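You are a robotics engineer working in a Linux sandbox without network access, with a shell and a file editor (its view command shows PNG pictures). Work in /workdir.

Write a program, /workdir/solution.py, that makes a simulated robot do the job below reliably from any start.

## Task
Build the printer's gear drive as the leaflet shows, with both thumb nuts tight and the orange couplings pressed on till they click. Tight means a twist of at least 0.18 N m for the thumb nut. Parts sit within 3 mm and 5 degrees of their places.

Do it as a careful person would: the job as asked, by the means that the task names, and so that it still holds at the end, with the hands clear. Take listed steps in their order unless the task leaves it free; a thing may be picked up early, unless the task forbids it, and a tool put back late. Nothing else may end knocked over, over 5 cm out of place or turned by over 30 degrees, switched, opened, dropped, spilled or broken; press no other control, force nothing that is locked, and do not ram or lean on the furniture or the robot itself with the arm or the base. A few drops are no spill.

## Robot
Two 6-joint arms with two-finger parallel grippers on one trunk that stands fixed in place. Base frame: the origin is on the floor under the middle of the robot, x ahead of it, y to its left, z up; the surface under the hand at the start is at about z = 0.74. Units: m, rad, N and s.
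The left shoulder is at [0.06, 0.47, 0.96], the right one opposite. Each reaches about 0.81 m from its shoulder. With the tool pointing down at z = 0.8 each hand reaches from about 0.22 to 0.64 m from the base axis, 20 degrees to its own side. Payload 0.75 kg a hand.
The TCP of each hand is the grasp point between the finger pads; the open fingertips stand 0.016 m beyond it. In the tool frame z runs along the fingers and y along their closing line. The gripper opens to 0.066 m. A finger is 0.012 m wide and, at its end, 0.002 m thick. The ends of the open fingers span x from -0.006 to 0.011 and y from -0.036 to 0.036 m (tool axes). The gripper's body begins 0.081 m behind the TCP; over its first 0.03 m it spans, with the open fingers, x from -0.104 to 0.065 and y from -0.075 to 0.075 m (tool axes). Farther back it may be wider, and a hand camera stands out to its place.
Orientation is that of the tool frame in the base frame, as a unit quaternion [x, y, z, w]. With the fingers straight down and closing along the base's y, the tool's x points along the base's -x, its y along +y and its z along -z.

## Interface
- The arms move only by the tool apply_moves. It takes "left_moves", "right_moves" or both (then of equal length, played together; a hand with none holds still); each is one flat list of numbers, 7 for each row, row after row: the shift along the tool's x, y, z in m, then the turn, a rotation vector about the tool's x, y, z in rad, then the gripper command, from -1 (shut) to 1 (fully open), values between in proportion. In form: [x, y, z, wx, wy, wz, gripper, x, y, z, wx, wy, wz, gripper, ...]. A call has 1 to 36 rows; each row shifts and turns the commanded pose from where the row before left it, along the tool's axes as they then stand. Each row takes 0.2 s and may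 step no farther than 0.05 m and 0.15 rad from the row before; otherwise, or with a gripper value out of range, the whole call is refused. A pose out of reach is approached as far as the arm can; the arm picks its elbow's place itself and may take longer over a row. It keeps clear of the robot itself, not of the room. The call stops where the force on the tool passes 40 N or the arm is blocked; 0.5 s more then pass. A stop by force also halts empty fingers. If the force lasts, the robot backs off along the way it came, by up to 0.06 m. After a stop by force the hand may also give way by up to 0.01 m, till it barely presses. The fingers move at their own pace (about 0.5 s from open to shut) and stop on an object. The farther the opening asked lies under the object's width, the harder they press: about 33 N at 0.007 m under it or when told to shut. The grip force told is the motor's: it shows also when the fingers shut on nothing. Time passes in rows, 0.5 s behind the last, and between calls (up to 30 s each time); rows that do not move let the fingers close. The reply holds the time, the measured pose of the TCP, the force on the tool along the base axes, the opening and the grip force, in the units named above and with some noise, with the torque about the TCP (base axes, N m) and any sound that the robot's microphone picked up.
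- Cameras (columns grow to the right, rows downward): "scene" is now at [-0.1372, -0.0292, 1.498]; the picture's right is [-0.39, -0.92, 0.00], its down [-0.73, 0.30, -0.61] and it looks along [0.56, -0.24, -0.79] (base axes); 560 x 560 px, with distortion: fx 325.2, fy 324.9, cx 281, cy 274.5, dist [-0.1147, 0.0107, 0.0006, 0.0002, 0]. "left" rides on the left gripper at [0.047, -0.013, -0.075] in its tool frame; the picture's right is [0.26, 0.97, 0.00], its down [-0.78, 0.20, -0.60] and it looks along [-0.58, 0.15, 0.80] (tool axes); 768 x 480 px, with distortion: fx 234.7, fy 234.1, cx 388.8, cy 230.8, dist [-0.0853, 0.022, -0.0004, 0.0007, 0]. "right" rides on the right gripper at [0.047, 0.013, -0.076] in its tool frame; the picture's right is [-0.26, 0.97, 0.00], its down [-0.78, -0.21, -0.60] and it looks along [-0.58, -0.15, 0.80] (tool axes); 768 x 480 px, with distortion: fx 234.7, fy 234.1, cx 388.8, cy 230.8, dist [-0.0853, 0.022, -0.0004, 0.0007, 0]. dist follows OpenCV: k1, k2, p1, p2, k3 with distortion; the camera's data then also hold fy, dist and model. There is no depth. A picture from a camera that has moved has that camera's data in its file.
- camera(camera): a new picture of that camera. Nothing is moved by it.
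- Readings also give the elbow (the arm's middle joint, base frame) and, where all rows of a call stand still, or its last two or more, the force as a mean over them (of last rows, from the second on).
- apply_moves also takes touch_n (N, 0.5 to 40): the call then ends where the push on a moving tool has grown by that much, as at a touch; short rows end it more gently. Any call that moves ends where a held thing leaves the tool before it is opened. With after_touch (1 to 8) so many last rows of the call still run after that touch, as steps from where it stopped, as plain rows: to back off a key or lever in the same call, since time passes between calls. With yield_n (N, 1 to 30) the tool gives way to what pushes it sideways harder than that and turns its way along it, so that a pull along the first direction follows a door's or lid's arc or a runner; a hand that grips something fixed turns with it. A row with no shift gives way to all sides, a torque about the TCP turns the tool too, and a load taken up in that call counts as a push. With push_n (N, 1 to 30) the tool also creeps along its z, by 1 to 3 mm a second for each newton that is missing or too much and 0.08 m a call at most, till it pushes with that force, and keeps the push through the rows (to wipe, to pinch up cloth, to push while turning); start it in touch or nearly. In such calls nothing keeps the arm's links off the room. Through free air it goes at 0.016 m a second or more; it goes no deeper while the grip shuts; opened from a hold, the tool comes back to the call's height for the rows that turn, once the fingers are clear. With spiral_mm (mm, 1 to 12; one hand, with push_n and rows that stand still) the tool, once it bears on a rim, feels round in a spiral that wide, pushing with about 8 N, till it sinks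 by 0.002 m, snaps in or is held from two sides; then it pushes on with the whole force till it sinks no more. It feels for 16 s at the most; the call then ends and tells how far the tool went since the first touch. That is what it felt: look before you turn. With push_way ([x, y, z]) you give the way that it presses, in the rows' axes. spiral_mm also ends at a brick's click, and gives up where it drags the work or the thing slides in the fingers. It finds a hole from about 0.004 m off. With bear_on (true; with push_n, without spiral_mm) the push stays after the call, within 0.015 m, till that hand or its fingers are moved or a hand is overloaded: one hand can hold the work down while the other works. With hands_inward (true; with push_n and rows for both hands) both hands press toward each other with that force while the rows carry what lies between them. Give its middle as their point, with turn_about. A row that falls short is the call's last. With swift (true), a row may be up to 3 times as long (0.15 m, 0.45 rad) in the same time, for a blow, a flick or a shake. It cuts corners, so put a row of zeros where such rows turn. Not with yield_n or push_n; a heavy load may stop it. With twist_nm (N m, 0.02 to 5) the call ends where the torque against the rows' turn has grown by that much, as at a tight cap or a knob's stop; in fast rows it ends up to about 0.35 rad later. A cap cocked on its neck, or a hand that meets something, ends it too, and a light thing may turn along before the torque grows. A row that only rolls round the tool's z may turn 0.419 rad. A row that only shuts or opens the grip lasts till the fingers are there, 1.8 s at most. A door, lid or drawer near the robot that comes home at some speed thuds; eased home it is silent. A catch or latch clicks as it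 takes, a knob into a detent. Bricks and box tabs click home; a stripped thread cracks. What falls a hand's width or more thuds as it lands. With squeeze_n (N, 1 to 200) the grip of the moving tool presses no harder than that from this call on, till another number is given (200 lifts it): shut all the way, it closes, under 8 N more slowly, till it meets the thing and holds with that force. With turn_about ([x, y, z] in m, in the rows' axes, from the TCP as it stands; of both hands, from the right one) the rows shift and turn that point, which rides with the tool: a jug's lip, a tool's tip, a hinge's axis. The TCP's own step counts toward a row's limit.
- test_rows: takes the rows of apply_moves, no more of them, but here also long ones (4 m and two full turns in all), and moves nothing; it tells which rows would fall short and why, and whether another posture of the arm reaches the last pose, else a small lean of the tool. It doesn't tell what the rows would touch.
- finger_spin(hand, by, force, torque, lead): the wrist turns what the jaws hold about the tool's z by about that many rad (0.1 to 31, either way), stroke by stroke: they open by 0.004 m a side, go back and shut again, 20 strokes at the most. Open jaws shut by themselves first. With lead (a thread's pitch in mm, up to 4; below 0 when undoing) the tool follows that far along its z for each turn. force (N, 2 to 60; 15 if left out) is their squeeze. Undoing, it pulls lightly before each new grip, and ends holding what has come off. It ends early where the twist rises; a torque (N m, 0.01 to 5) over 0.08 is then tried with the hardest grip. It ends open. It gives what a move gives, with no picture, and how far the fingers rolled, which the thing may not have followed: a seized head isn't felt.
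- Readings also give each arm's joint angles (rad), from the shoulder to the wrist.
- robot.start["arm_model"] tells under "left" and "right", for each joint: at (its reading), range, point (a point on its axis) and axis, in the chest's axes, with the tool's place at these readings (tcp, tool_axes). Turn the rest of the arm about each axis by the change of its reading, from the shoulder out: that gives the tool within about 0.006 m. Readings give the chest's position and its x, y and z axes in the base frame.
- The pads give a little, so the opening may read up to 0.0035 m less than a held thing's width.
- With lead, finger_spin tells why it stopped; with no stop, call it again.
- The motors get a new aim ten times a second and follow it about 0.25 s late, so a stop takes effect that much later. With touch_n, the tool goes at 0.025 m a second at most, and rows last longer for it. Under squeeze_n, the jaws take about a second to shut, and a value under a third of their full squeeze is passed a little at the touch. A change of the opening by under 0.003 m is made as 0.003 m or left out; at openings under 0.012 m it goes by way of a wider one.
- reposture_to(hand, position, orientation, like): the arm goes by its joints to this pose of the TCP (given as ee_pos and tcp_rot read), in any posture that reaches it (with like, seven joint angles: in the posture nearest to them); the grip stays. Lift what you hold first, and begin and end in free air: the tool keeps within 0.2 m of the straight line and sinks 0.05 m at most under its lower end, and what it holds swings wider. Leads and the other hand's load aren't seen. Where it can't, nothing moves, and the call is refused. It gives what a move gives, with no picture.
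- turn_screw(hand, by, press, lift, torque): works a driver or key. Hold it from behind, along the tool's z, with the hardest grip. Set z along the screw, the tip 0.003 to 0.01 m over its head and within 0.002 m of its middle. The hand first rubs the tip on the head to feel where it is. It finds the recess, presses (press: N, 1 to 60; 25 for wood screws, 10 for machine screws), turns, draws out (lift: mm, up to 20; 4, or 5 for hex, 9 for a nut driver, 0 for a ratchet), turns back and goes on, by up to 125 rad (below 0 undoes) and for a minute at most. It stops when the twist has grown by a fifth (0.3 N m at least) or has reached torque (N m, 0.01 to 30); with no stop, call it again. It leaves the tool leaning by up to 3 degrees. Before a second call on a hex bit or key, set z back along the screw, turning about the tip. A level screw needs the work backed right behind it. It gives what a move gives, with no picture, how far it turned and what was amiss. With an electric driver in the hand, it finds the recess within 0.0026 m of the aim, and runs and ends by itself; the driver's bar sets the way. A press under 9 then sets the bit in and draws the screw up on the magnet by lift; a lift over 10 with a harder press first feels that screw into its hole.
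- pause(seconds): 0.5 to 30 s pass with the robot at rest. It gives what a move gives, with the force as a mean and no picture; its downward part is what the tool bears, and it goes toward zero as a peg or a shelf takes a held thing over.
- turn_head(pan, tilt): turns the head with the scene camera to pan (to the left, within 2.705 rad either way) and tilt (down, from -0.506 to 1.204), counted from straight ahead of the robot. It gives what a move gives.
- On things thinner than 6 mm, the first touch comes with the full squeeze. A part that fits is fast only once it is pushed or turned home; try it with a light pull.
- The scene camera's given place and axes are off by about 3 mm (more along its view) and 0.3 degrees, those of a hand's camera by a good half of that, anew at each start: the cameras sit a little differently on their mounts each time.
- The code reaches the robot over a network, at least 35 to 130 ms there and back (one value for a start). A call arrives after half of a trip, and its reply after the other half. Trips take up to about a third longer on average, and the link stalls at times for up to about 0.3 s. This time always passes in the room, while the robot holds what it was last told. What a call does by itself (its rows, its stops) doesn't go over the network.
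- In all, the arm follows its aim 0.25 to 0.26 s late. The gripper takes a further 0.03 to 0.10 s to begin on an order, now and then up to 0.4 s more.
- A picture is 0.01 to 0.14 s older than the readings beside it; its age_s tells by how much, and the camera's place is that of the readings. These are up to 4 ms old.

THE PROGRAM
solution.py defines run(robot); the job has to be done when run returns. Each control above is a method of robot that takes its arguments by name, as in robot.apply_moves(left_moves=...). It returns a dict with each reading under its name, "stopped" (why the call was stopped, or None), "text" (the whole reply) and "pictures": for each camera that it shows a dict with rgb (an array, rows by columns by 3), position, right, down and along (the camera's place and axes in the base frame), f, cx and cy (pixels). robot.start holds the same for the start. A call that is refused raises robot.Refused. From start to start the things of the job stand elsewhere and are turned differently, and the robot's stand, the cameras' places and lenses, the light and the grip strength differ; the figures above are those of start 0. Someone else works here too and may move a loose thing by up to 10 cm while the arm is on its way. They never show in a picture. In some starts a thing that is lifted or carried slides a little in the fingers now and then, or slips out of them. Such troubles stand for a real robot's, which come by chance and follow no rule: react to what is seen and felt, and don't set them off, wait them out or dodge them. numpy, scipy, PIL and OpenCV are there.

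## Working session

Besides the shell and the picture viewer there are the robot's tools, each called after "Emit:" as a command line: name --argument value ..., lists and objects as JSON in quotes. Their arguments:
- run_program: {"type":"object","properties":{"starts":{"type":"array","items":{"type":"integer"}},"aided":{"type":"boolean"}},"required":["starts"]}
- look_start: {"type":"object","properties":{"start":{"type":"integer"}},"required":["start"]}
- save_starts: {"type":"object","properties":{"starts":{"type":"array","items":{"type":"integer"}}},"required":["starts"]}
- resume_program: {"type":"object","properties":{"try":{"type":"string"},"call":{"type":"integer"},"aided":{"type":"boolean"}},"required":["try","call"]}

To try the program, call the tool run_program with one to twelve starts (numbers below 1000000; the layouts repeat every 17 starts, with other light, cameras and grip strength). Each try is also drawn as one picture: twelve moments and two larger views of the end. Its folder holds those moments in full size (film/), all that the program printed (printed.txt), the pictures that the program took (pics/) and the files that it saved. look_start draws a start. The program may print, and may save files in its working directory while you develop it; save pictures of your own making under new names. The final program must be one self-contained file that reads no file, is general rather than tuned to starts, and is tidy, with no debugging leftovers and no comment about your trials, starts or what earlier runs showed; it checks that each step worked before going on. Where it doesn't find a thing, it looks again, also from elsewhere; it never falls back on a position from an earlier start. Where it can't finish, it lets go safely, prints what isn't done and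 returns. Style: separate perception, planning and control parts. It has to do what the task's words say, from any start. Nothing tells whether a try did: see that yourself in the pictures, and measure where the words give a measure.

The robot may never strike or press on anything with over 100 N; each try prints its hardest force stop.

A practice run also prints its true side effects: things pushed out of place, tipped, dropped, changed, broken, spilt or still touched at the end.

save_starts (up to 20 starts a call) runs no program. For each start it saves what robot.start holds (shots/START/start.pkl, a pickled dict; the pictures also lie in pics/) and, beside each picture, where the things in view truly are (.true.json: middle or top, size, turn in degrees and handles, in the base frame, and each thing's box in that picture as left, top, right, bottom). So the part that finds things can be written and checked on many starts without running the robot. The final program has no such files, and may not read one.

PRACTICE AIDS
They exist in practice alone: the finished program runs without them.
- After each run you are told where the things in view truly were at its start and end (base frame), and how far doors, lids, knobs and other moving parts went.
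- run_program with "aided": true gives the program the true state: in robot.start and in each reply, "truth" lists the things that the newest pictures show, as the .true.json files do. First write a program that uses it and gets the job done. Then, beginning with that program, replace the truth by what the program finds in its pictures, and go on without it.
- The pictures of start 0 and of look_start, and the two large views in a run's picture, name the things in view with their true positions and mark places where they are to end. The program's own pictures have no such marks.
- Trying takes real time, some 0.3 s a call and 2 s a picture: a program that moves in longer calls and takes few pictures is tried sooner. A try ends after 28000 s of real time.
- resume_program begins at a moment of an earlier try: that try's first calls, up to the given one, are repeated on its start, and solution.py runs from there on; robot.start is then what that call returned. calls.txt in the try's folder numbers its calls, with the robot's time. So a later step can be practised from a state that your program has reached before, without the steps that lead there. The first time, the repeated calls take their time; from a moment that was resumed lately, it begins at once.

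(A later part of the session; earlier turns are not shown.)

Emit:
run_program --starts '[30001,30002,30003,30004,30005,30006,30007,30008,30009,30010,30011,30012]'

```text
start 30001: the program ran to its end; ended at 947 s after 706 calls; force stops 0; side effects: none; picture: runs/038_start30001/film.png
truly, at the start (base frame, m): drive plate middle [0.499, -0.271, 0.778], turned 90.0 degrees; white double gear middle [0.299, 0.098, 0.753], turned -46.0 degrees; black drum gear middle [0.39, -0.59, 0.749], turned 161.0 degrees; yellow idler gear middle [0.411, 0.186, 0.749], turned -158.0 degrees; tall blue gear middle [0.38, -0.311, 0.753], turned -34.0 degrees; red double gear middle [0.276, -0.391, 0.753], turned 149.0 degrees; green fuser gear middle [0.377, -0.115, 0.749], turned 112.0 degrees; yellow idler gear middle [0.505, -0.479, 0.749], turned -144.0 degrees; gear cover middle [0.257, -0.197, 0.745], turned -85.0 degrees; brass spacer middle [0.348, 0.194, 0.755], turned -17.0 degrees; brass spacer middle [0.323, -0.318, 0.755], turned 53.0 degrees; thumb nut middle [0.375, -0.251, 0.747], turned 124.0 degrees; drive coupling middle [0.364, 0.035, 0.749], turned 178.0 degrees; thumb nut middle [0.471, -0.536, 0.747], turned -164.0 degrees; drive coupling middle [0.474, -0.588, 0.749], turned -10.0 degrees; leaflet middle [0.727, -0.2, 0.873], turned -88.0 degrees
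truly, at the end (base frame, m): drive plate middle [0.498, -0.268, 0.778], turned 90.0 degrees; white double gear middle [0.498, -0.339, 0.789], turned -57.0 degrees; yellow idler gear middle [0.477, -0.181, 0.794], turned 112.0 degrees; tall blue gear middle [0.496, -0.258, 0.789], turned -32.0 degrees; red double gear middle [0.483, -0.221, 0.789], turned 149.0 degrees; green fuser gear middle [0.509, -0.199, 0.794], turned 76.0 degrees; yellow idler gear middle [0.481, -0.281, 0.794], turned -93.0 degrees; gear cover middle [0.498, -0.268, 0.809], turned 90.0 degrees; thumb nut middle [0.511, -0.155, 0.813], turned 64.0 degrees; drive coupling middle [0.51, -0.306, 0.816], turned 118.0 degrees; thumb nut middle [0.485, -0.381, 0.813], turned -149.0 degrees; drive coupling middle [0.509, -0.199, 0.816], turned 7.0 degrees; leaflet middle [0.727, -0.2, 0.873], turned -88.0 degrees

start 30002: the program ran to its end; ended at 1041 s after 849 calls; force stops 0; side effects: none; picture: runs/038_start30002/film.png
truly, at the start (base frame, m): drive plate middle [0.502, -0.209, 0.778], turned -95.0 degrees; white double gear middle [0.498, 0.171, 0.753], turned 35.0 degrees; black drum gear middle [0.461, -0.483, 0.749], turned -109.0 degrees; yellow idler gear middle [0.567, 0.035, 0.749], turned -171.0 degrees; tall blue gear middle [0.546, -0.43, 0.753], turned 108.0 degrees; red double gear middle [0.474, -0.394, 0.753], turned 145.0 degrees; green fuser gear middle [0.316, 0.133, 0.749], turned -174.0 degrees; yellow idler gear middle [0.608, -0.46, 0.749], turned -158.0 degrees; gear cover middle [0.364, -0.209, 0.745], turned 83.0 degrees; brass spacer middle [0.496, 0.013, 0.755], turned -35.0 degrees; brass spacer middle [0.62, -0.166, 0.755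], turned -83.0 degrees; thumb nut middle [0.405, 0.094, 0.747], turned -38.0 degrees; drive coupling middle [0.273, 0.06, 0.749], turned -70.0 degrees; thumb nut middle [0.585, -0.375, 0.747], turned 21.0 degrees; drive coupling middle [0.409, -0.569, 0.749], turned -55.0 degrees
truly, at the end (base frame, m): drive plate middle [0.477, -0.261, 0.778], turned -96.0 degrees; white double gear middle [0.484, -0.192, 0.789], turned -14.0 degrees; black drum gear middle [0.469, -0.223, 0.794], turned -68.0 degrees; green fuser gear middle [0.459, -0.329, 0.794], turned 122.0 degrees; gear cover middle [0.476, -0.262, 0.809], turned -96.0 degrees; brass spacer middle [0.502, -0.15, 0.789], turned -49.0 degrees; thumb nut middle [0.452, -0.372, 0.813], turned -144.0 degrees; drive coupling middle [0.459, -0.329, 0.816], turned -144.0 degrees; thumb nut middle [0.502, -0.15, 0.813], turned -17.0 degrees; drive coupling middle [0.469, -0.223, 0.815], turned -46.0 degrees
right thumb nut: the thumb nut is not where it was seen

start 30003: the program ran to its end; ended at 1336 s after 1068 calls; force stops 0; side effects: none; picture: runs/038_start30003/film.png
truly, at the start (base frame, m): drive plate middle [0.5, -0.13, 0.778], turned -90.0 degrees; white double gear middle [0.371, 0.082, 0.753], turned 176.0 degrees; black drum gear middle [0.379, -0.41, 0.749], turned 40.0 degrees; yellow idler gear middle [0.489, 0.192, 0.749], turned -142.0 degrees; tall blue gear middle [0.302, -0.339, 0.753], turned 143.0 degrees; red double gear middle [0.323, -0.543, 0.753], turned 163.0 degrees; green fuser gear middle [0.609, -0.081, 0.749], turned 68.0 degrees; yellow idler gear middle [0.442, -0.295, 0.749], turned -7.0 degrees; gear cover middle [0.341, -0.135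, 0.745], turned -80.0 degrees; brass spacer middle [0.364, 0.298, 0.755], turned -12.0 degrees; brass spacer middle [0.58, -0.419, 0.755], turned 50.0 degrees; thumb nut middle [0.553, 0.082, 0.747], turned 32.0 degrees; drive coupling middle [0.403, 0.165, 0.749], turned 102.0 degrees; thumb nut middle [0.555, -0.503, 0.747], turned -70.0 degrees; drive coupling middle [0.533, -0.306, 0.749], turned 78.0 degrees
truly, at the end (base frame, m): drive plate middle [0.473, -0.227, 0.778], turned -92.0 degrees; white double gear middle [0.475, -0.157, 0.789], turned 136.0 degrees; black drum gear middle [0.462, -0.19, 0.794], turned 76.0 degrees; green fuser gear middle [0.459, -0.296, 0.794], turned 51.0 degrees; gear cover middle [0.473, -0.227, 0.809], turned -92.0 degrees; brass spacer middle [0.456, -0.34, 0.789], turned -5.0 degrees; brass spacer middle [0.49, -0.115, 0.789], turned 62.0 degrees; thumb nut middle [0.456, -0.34, 0.813], turned -70.0 degrees; drive coupling middle [0.459, -0.296, 0.815], turned 23.0 degrees; thumb nut middle [0.49, -0.115, 0.813], turned -93.0 degrees; drive coupling middle [0.462, -0.19, 0.815], turned 11.0 degrees; gear chart middle [0.731, -0.537, 0.816], turned -87.0 degrees
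blue gear: the blue gear has slid in the fingers
blue gear: the blue gear has slid in the fingers
blue gear: the blue gear is not where it was seen
coupling of the black gear: the orange coupling has slid in the fingers

start 30004: the program ran to its end; ended at 1210 s after 917 calls; force stops 0; side effects: none; picture: runs/038_start30004/film.png
truly, at the start (base frame, m): drive plate middle [0.522, -0.229, 0.778], turned -61.0 degrees; white double gear middle [0.438, 0.142, 0.753], turned -145.0 degrees; black drum gear middle [0.604, -0.485, 0.749], turned 81.0 degrees; yellow idler gear middle [0.467, -0.005, 0.749], turned -146.0 degrees; tall blue gear middle [0.526, -0.573, 0.753], turned -50.0 degrees; red double gear middle [0.525, -0.454, 0.753], turned -10.0 degrees; green fuser gear middle [0.544, -0.009, 0.749], turned 28.0 degrees; yellow idler gear middle [0.437, -0.606, 0.749], turned -143.0 degrees; gear cover middle [0.328, -0.172, 0.745], turned -80.0 degrees; brass spacer middle [0.535, 0.045, 0.755], turned 2.0 degrees; brass spacer middle [0.528, -0.394, 0.755], turned -143.0 degrees; thumb nut middle [0.403, 0.03, 0.747], turned 100.0 degrees; drive coupling middle [0.291, 0.217, 0.749], turned 67.0 degrees; thumb nut middle [0.424, -0.471, 0.747], turned 102.0 degrees; drive coupling middle [0.331, -0.36, 0.749], turned -98.0 degrees
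truly, at the end (base frame, m): drive plate middle [0.521, -0.228, 0.778], turned -61.0 degrees; white double gear middle [0.486, -0.167, 0.789], turned -165.0 degrees; black drum gear middle [0.492, -0.201, 0.794], turned 91.0 degrees; green fuser gear middle [0.545, -0.294, 0.794], turned 10.0 degrees; gear cover middle [0.521, -0.228, 0.809], turned -61.0 degrees; thumb nut middle [0.565, -0.333, 0.813], turned 54.0 degrees; drive coupling middle [0.545, -0.294, 0.816], turned 15.0 degrees; thumb nut middle [0.477, -0.123, 0.813], turned 106.0 degrees; drive coupling middle [0.492, -0.202, 0.816], turned -90.0 degrees; gear chart middle [0.764, -0.565, 0.816], turned -107.0 degrees
spacer at the other end: the brass spacer has slid in the fingers
white gear: the white gear is not where it was seen

start 30005: the program ran to its end; ended at 905 s after 716 calls; force stops 0; side effects: none; picture: runs/038_start30005/film.png
truly, at the start (base frame, m): drive plate middle [0.464, -0.285, 0.778], turned -78.0 degrees; white double gear middle [0.297, 0.155, 0.753], turned -144.0 degrees; black drum gear middle [0.294, -0.563, 0.749], turned 156.0 degrees; yellow idler gear middle [0.449, 0.099, 0.749], turned 86.0 degrees; tall blue gear middle [0.392, -0.651, 0.753], turned 91.0 degrees; red double gear middle [0.586, -0.491, 0.753], turned 102.0 degrees; green fuser gear middle [0.501, -0.06, 0.749], turned -156.0 degrees; yellow idler gear middle [0.462, -0.459, 0.749], turned 85.0 degrees; gear cover middle [0.325, -0.264, 0.745], turned -87.0 degrees; brass spacer middle [0.49, 0.091, 0.755], turned 125.0 degrees; brass spacer middle [0.329, -0.068, 0.755], turned 129.0 degrees; thumb nut middle [0.339, 0.086, 0.747], turned -6.0 degrees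; drive coupling middle [0.416, -0.111, 0.749], turned 46.0 degrees; thumb nut middle [0.244, -0.285, 0.747], turned 0.0 degrees; drive coupling middle [0.268, -0.625, 0.749], turned -152.0 degrees; leaflet middle [0.735, -0.213, 0.873], turned -91.0 degrees
truly, at the end (base frame, m): drive plate middle [0.462, -0.283, 0.778], turned -77.0 degrees; white double gear middle [0.446, -0.214, 0.789], turned -43.0 degrees; black drum gear middle [0.442, -0.249, 0.794], turned -119.0 degrees; green fuser gear middle [0.466, -0.353, 0.794], turned 162.0 degrees; gear cover middle [0.462, -0.283, 0.809], turned -77.0 degrees; brass spacer middle [0.45, -0.17, 0.789], turned 114.0 degrees; thumb nut middle [0.474, -0.396, 0.813], turned -87.0 degrees; drive coupling middle [0.442, -0.249, 0.816], turned -26.0 degrees; thumb nut middle [0.45, -0.17, 0.813], turned 180.0 degrees; drive coupling middle [0.466, -0.353, 0.816], turned -103.0 degrees; gear chart middle [0.746, -0.611, 0.816], turned -97.0 degrees; leaflet middle [0.735, -0.213, 0.873], turned -91.0 degrees

start 30006: the program ran to its end; ended at 1248 s after 998 calls; force stops 0; side effects: none; picture: runs/038_start30006/film.png
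truly, at the start (base frame, m): drive plate middle [0.533, -0.224, 0.778], turned -98.0 degrees; white double gear middle [0.42, 0.209, 0.753], turned 122.0 degrees; black drum gear middle [0.382, -0.663, 0.749], turned -95.0 degrees; yellow idler gear middle [0.511, 0.008, 0.749], turned -135.0 degrees; tall blue gear middle [0.383, -0.543, 0.753], turned 52.0 degrees; red double gear middle [0.561, -0.509, 0.753], turned -56.0 degrees; green fuser gear middle [0.304, 0.1, 0.749], turned 116.0 degrees; yellow idler gear middle [0.569, -0.412, 0.749], turned -71.0 degrees; gear cover middle [0.399, -0.227, 0.745], turned -83.0 degrees; brass spacer middle [0.46, -0.023, 0.755], turned -30.0 degrees; brass spacer middle [0.523, -0.569, 0.755], turned 36.0 degrees; thumb nut middle [0.315, -0.113, 0.747], turned -171.0 degrees; drive coupling middle [0.537, -0.056, 0.749], turned 117.0 degrees; thumb nut middle [0.292, -0.51, 0.747], turned -22.0 degrees; drive coupling middle [0.344, -0.485, 0.749], turned -129.0 degrees
truly, at the end (base frame, m): drive plate middle [0.509, -0.314, 0.778], turned -100.0 degrees; white double gear middle [0.521, -0.245, 0.789], turned 66.0 degrees; black drum gear middle [0.504, -0.275, 0.794], turned -24.0 degrees; yellow idler gear middle [0.515, -0.404, 0.794], turned 179.0 degrees; tall blue gear middle [0.509, -0.325, 0.789], turned 114.0 degrees; red double gear middle [0.516, -0.363, 0.789], turned -60.0 degrees; green fuser gear middle [0.486, -0.38, 0.794], turned 68.0 degrees; yellow idler gear middle [0.529, -0.305, 0.794], turned -19.0 degrees; gear cover middle [0.51, -0.313, 0.809], turned -100.0 degrees; brass spacer middle [0.477, -0.423, 0.789], turned -70.0 degrees; brass spacer middle [0.542, -0.205, 0.789],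 turned 80.0 degrees; thumb nut middle [0.542, -0.205, 0.813], turned 102.0 degrees; drive coupling middle [0.486, -0.38, 0.816], turned 61.0 degrees; thumb nut middle [0.477, -0.423, 0.813], turned -51.0 degrees; drive coupling middle [0.504, -0.275, 0.816], turned -131.0 degrees; gear chart middle [0.72, -0.629, 0.816], turned -88.0 degrees
bringing the plate within reach: the left camera's pictures of the plate do not agree
bringing the plate within reach: the left camera's pictures of the plate do not agree
green gear: the green gear is not where it was seen
cover: the right arm stopped in row 3 (right hand): the held thing left the tool; the commanded pose is now the measured one

start 30007: the program ran to its end; ended at 1183 s after 984 calls; force stops 0; side effects: none; picture: runs/038_start30007/film.png
truly, at the start (base frame, m): drive plate middle [0.504, -0.17, 0.778], turned 76.0 degrees; white double gear middle [0.503, 0.038, 0.753], turned 4.0 degrees; black drum gear middle [0.492, -0.401, 0.749], turned -3.0 degrees; yellow idler gear middle [0.484, 0.146, 0.749], turned 104.0 degrees; tall blue gear middle [0.279, -0.16, 0.753], turned 130.0 degrees; red double gear middle [0.606, -0.37, 0.753], turned -100.0 degrees; green fuser gear middle [0.348, 0.021, 0.749], turned -155.0 degrees; yellow idler gear middle [0.466, -0.483, 0.749], turned 59.0 degrees; gear cover middle [0.367, -0.171, 0.745], turned -95.0 degrees; brass spacer middle [0.432, 0.105, 0.755], turned -48.0 degrees; brass spacer middle [0.415, -0.405, 0.755], turned -71.0 degrees; thumb nut middle [0.665, 0.093, 0.747], turned 150.0 degrees; drive coupling middle [0.412, 0.011, 0.749], turned -171.0 degrees; thumb nut middle [0.413, -0.508, 0.747], turned -85.0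 degrees; drive coupling middle [0.339, -0.351, 0.749], turned 26.0 degrees
truly, at the end (base frame, m): drive plate middle [0.482, -0.29, 0.778], turned 77.0 degrees; white double gear middle [0.467, -0.359, 0.789], turned -34.0 degrees; yellow idler gear middle [0.482, -0.2, 0.794], turned 15.0 degrees; red double gear middle [0.479, -0.241, 0.789], turned -72.0 degrees; yellow idler gear middle [0.462, -0.298, 0.794], turned 100.0 degrees; gear cover middle [0.483, -0.29, 0.809], turned 77.0 degrees; brass spacer middle [0.521, -0.183, 0.789], turned -97.0 degrees; thumb nut middle [0.444, -0.397, 0.813], turned 24.0 degrees; drive coupling middle [0.509, -0.225, 0.816], turned 122.0 degrees; thumb nut middle [0.521, -0.183, 0.813], turned -118.0 degrees; drive coupling middle [0.486, -0.329, 0.816], turned -8.0 degrees
spacer at the other end: the spacer at the other end does not go down its pin

start 30008: the program ran to its end; ended at 1223 s after 993 calls; force stops 0; side effects: none; picture: runs/038_start30008/film.png
truly, at the start (base frame, m): drive plate middle [0.523, -0.155, 0.778], turned 99.0 degrees; white double gear middle [0.414, 0.072, 0.753], turned 63.0 degrees; black drum gear middle [0.291, -0.49, 0.749], turned -45.0 degrees; yellow idler gear middle [0.296, 0.14, 0.749], turned 4.0 degrees; tall blue gear middle [0.594, -0.426, 0.753], turned 151.0 degrees; red double gear middle [0.528, -0.354, 0.753], turned -31.0 degrees; green fuser gear middle [0.41, 0.284, 0.749], turned -50.0 degrees; yellow idler gear middle [0.634, -0.367, 0.749], turned 7.0 degrees; gear cover middle [0.311, -0.09, 0.745], turned -95.0 degrees; brass spacer middle [0.335, 0.069, 0.755], turned -12.0 degrees; brass spacer middle [0.621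, -0.249, 0.755], turned 162.0 degrees; thumb nut middle [0.57, 0.225, 0.747], turned 161.0 degrees; drive coupling middle [0.286, 0.227, 0.749], turned 74.0 degrees; thumb nut middle [0.452, -0.514, 0.747], turned 15.0 degrees; drive coupling middle [0.506, -0.478, 0.749], turned -52.0 degrees
truly, at the end (base frame, m): drive plate middle [0.459, -0.213, 0.778], turned 100.0 degrees; white double gear middle [0.472, -0.282, 0.789], turned 77.0 degrees; yellow idler gear middle [0.423, -0.13, 0.794], turned 9.0 degrees; red double gear middle [0.436, -0.169, 0.789], turned 7.0 degrees; yellow idler gear middle [0.444, -0.228, 0.794], turned 56.0 degrees; gear cover middle [0.459, -0.213, 0.809], turned 100.0 degrees; brass spacer middle [0.466, -0.327, 0.789], turned 89.0 degrees; thumb nut middle [0.467, -0.327, 0.813], turned 61.0 degrees; drive coupling middle [0.457, -0.143, 0.815], turned 131.0 degrees; thumb nut middle [0.451, -0.1, 0.813], turned 6.0 degrees; drive coupling middle [0.478, -0.248, 0.815], turned -47.0 degrees; gear chart middle [0.746, -0.529, 0.816], turned -85.0 degrees
spacer at the other end: the brass spacer is not where it was seen

start 30009: the program ran to its end; ended at 991 s after 830 calls; force stops 0; side effects: none; picture: runs/038_start30009/film.png
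truly, at the start (base frame, m): drive plate middle [0.501, -0.205, 0.778], turned -94.0 degrees; white double gear middle [0.613, 0.075, 0.753], turned 56.0 degrees; black drum gear middle [0.615, -0.203, 0.749], turned -104.0 degrees; yellow idler gear middle [0.376, 0.132, 0.749], turned 58.0 degrees; tall blue gear middle [0.562, -0.467, 0.753], turned 56.0 degrees; red double gear middle [0.468, -0.393, 0.753], turned 118.0 degrees; green fuser gear middle [0.524, 0.055, 0.749], turned -160.0 degrees; yellow idler gear middle [0.321, -0.519, 0.749], turned -158.0 degrees; gear cover middle [0.348, -0.173, 0.745], turned -78.0 degrees; brass spacer middle [0.337, 0.264, 0.755], turned 53.0 degrees; brass spacer middle [0.625, -0.262, 0.755], turned 59.0 degrees; thumb nut middle [0.63, -0.069, 0.747], turned 164.0 degrees; drive coupling middle [0.434, 0.216, 0.749], turned 52.0 degrees; thumb nut middle [0.518, -0.527, 0.747], turned 149.0 degrees; drive coupling middle [0.401, -0.44, 0.749], turned -169.0 degrees; leaflet middle [0.77, -0.181, 0.873], turned -89.0 degrees
truly, at the end (base frame, m): drive plate middle [0.483, -0.25, 0.778], turned -93.0 degrees; white double gear middle [0.487, -0.179, 0.789], turned 22.0 degrees; black drum gear middle [0.473, -0.211, 0.794], turned -110.0 degrees; tall blue gear middle [0.484, -0.26, 0.789], turned 115.0 degrees; red double gear middle [0.496, -0.297, 0.789], turned 126.0 degrees; green fuser gear middle [0.469, -0.318, 0.794], turned 143.0 degrees; gear cover middle [0.484, -0.25, 0.809], turned -93.0 degrees; brass spacer middle [0.502, -0.138, 0.789], turned -2.0 degrees; brass spacer middle [0.465, -0.361, 0.789], turned -9.0 degrees; thumb nut middle [0.465, -0.362, 0.813], turned 82.0 degrees; drive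 coupling middle [0.469, -0.318, 0.816], turned -33.0 degrees; thumb nut middle [0.502, -0.137, 0.813], turned 126.0 degrees; drive coupling middle [0.473, -0.212, 0.816], turned -174.0 degrees; gear chart middle [0.72, -0.584, 0.816], turned -103.0 degrees

start 30010: the program ran to its end; ended at 1151 s after 938 calls; force stops 0; side effects: none; picture: runs/038_start30010/film.png
truly, at the start (base frame, m): drive plate middle [0.546, -0.149, 0.778], turned 85.0 degrees; white double gear middle [0.585, 0.041, 0.753], turned 41.0 degrees; black drum gear middle [0.378, -0.306, 0.749], turned 108.0 degrees; yellow idler gear middle [0.432, 0.103, 0.749], turned -77.0 degrees; tall blue gear middle [0.377, -0.471, 0.753], turned 98.0 degrees; red double gear middle [0.479, -0.481, 0.753], turned -118.0 degrees; green fuser gear middle [0.295, -0.046, 0.749], turned -67.0 degrees; yellow idler gear middle [0.335, -0.223, 0.749], turned 112.0 degrees; gear cover middle [0.419, -0.11, 0.745], turned -94.0 degrees; brass spacer middle [0.445, 0.203, 0.755], turned 36.0 degrees; brass spacer middle [0.363, -0.539, 0.755], turned -11.0 degrees; thumb nut middle [0.495, 0.126, 0.747], turned -166.0 degrees; drive coupling middle [0.471, 0.047, 0.749], turned 80.0 degrees; thumb nut middle [0.618, -0.438, 0.747], turned -129.0 degrees; drive coupling middle [0.383, -0.375, 0.749], turned -108.0 degrees
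truly, at the end (base frame, m): drive plate middle [0.51, -0.293, 0.778], turned 85.0 degrees; white double gear middle [0.504, -0.363, 0.789], turned -15.0 degrees; yellow idler gear middle [0.497, -0.204, 0.794], turned -163.0 degrees; tall blue gear middle [0.509, -0.283, 0.789], turned 123.0 degrees; red double gear middle [0.499, -0.245, 0.789], turned -101.0 degrees; yellow idler gear middle [0.491, -0.304, 0.794], turned 114.0 degrees; gear cover middle [0.51, -0.293, 0.809], turned 85.0 degrees; brass spacer middle [0.532, -0.182, 0.789], turned -15.0 degrees; brass spacer middle [0.487, -0.405, 0.789], turned 8.0 degrees; thumb nut middle [0.487, -0.405, 0.813], turned 89.0 degrees; drive coupling middle [0.527, -0.225, 0.815], turned 10.0 degrees; thumb nut middle [0.532, -0.182, 0.813], turned -163.0 degrees; drive coupling middle [0.519, -0.331, 0.816], turned -128.0 degrees
white gear: the white gear is not where it was seen
outer yellow gear: the yellow gear has slid in the fingers

start 30011: the program ran to its end; ended at 1067 s after 839 calls; force stops 0; side effects: none; picture: runs/038_start30011/film.png
truly, at the start (base frame, m): drive plate middle [0.515, -0.286, 0.778], turned 96.0 degrees; white double gear middle [0.419, 0.18, 0.753], turned -140.0 degrees; black drum gear middle [0.391, -0.344, 0.749], turned -46.0 degrees; yellow idler gear middle [0.384, 0.264, 0.749], turned 138.0 degrees; tall blue gear middle [0.466, -0.012, 0.753], turned 73.0 degrees; red double gear middle [0.36, -0.522, 0.753], turned -53.0 degrees; green fuser gear middle [0.342, 0.054, 0.749], turned -165.0 degrees; yellow idler gear middle [0.407, -0.045, 0.749], turned 38.0 degrees; gear cover middle [0.277, -0.12, 0.745], turned -94.0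 degrees; brass spacer middle [0.504, 0.028, 0.755], turned 166.0 degrees; brass spacer middle [0.395, -0.267, 0.755], turned 92.0 degrees; thumb nut middle [0.546, -0.114, 0.747], turned -167.0 degrees; drive coupling middle [0.522, 0.213, 0.749], turned 129.0 degrees; thumb nut middle [0.268, -0.319, 0.747], turned 75.0 degrees; drive coupling middle [0.264, -0.387, 0.749], turned 14.0 degrees; leaflet middle [0.724, -0.096, 0.873], turned -88.0 degrees
truly, at the end (base frame, m): drive plate middle [0.513, -0.285, 0.778], turned 96.0 degrees; white double gear middle [0.521, -0.355, 0.789], turned -148.0 degrees; yellow idler gear middle [0.497, -0.3, 0.794], turned 90.0 degrees; tall blue gear middle [0.51, -0.275, 0.789], turned 60.0 degrees; red double gear middle [0.493, -0.24, 0.789], turned -17.0 degrees; yellow idler gear middle [0.483, -0.201, 0.794], turned -23.0 degrees; gear cover middle [0.513, -0.285, 0.809], turned 96.0 degrees; brass spacer middle [0.513, -0.172, 0.789], turned 150.0 degrees; brass spacer middle [0.512, -0.399, 0.789], turned 71.0 degrees; thumb nut middle [0.513, -0.399, 0.813], turned -173.0 degrees; drive coupling middle [0.516, -0.215, 0.816], turned 42.0 degrees; thumb nut middle [0.513, -0.172, 0.813], turned 22.0 degrees; drive coupling middle [0.529, -0.321, 0.815], turned 8.0 degrees; gear chart middle [0.738, -0.51, 0.816], turned -94.0 degrees
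middle yellow gear: the yellow gear is not where it was seen

start 30012: the program ran to its end; ended at 1107 s after 869 calls; force stops 0; side effects: none; picture: runs/038_start30012/film.png
truly, at the start (base frame, m): drive plate middle [0.527, -0.161, 0.778], turned 92.0 degrees; white double gear middle [0.456, 0.149, 0.753], turned 173.0 degrees; black drum gear middle [0.593, -0.453, 0.749], turned 55.0 degrees; yellow idler gear middle [0.42, 0.061, 0.749], turned 160.0 degrees; tall blue gear middle [0.37, -0.294, 0.753], turned -74.0 degrees; red double gear middle [0.496, -0.405, 0.753], turned -16.0 degrees; green fuser gear middle [0.531, 0.016, 0.749], turned 69.0 degrees; yellow idler gear middle [0.297, -0.301, 0.749], turned -26.0 degrees; gear cover middle [0.318, -0.022, 0.745], turned -76.0 degrees; brass spacer middle [0.293, 0.262, 0.755], turned -174.0 degrees; brass spacer middle [0.381, -0.243, 0.755], turned -44.0 degrees; thumb nut middle [0.503, 0.248, 0.747], turned -70.0 degrees; drive coupling middle [0.327, 0.222, 0.749], turned -86.0 degrees; thumb nut middle [0.618, -0.157, 0.747], turned -110.0 degrees; drive coupling middle [0.49, -0.539, 0.749], turned -177.0 degrees; leaflet middle [0.768, -0.044, 0.873], turned -89.0 degrees
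truly, at the end (base frame, m): drive plate middle [0.462, -0.217, 0.778], turned 97.0 degrees; white double gear middle [0.471, -0.287, 0.789], turned 171.0 degrees; yellow idler gear middle [0.431, -0.133, 0.794], turned 112.0 degrees; red double gear middle [0.442, -0.172, 0.789], turned 3.0 degrees; yellow idler gear middle [0.446, -0.231, 0.794], turned -5.0 degrees; gear cover middle [0.463, -0.217, 0.809], turned 97.0 degrees; brass spacer middle [0.462, -0.103, 0.789], turned -169.0 degrees; brass spacer middle [0.463, -0.331, 0.789], turned -31.0 degrees; thumb nut middle [0.462, -0.103, 0.813], turned -177.0 degrees; drive coupling middle [0.465, -0.147, 0.815], turned -146.0 degrees; thumb nut middle [0.463, -0.331, 0.813], turned -77.0 degrees; drive coupling middle [0.479, -0.252, 0.816], turned -161.0 degrees; gear chart middle [0.776, -0.488, 0.816], turned -116.0 degrees
blue gear: the blue gear is not where it was seen
```

View /workdir/runs/038_start30006/film.png

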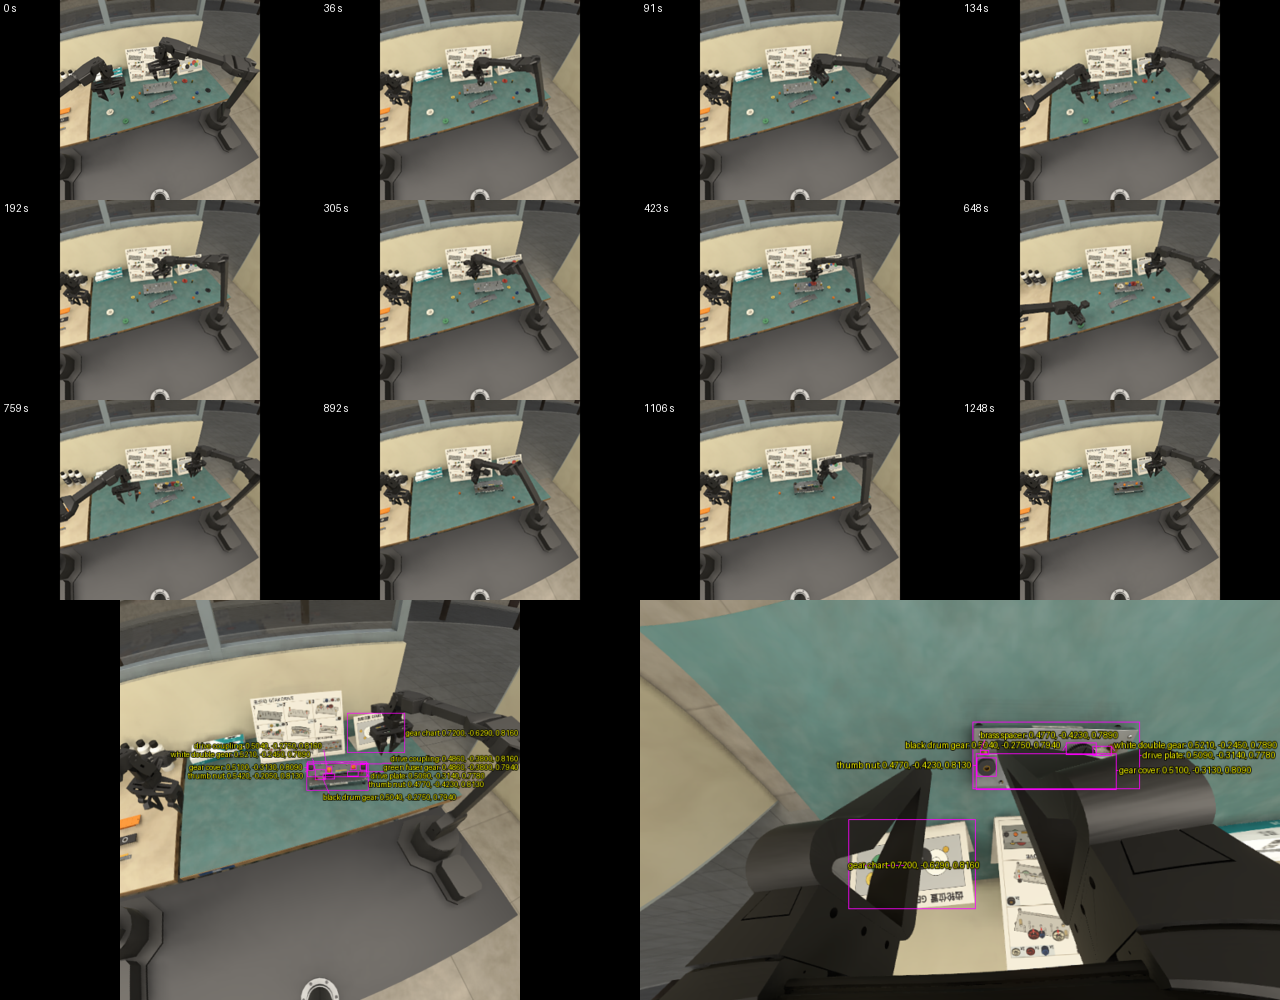

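```bash
cd /workdir && ls runs/038_start30006 && ls runs/038_start30006/film && cat runs/038_start30006/printed.txt && tail -5 runs/038_start30006/calls.txt | cut -c1-250; cp solution.py w/final_038.py; cp -r src src_038
```

```text
calls.txt
film
film.png
pics
printed.txt
solution.py
00_0s.png
01_36s.png
02_91s.png
03_134s.png
04_192s.png
05_305s.png
06_423s.png
07_648s.png
08_759s.png
09_892s.png
10_1106s.png
11_1248s.png
bringing the plate within reach: the left camera's pictures of the plate do not agree
bringing the plate within reach: the left camera's pictures of the plate do not agree
green gear: the green gear is not where it was seen
cover: the right arm stopped in row 3 (right hand): the held thing left the tool; the commanded pose is now the measured one
994 1243.6 s apply_moves
995 1244.5 s apply_moves
996 1246.1 s apply_moves
997 1246.1 s camera
998 1248.0 s apply_moves
```

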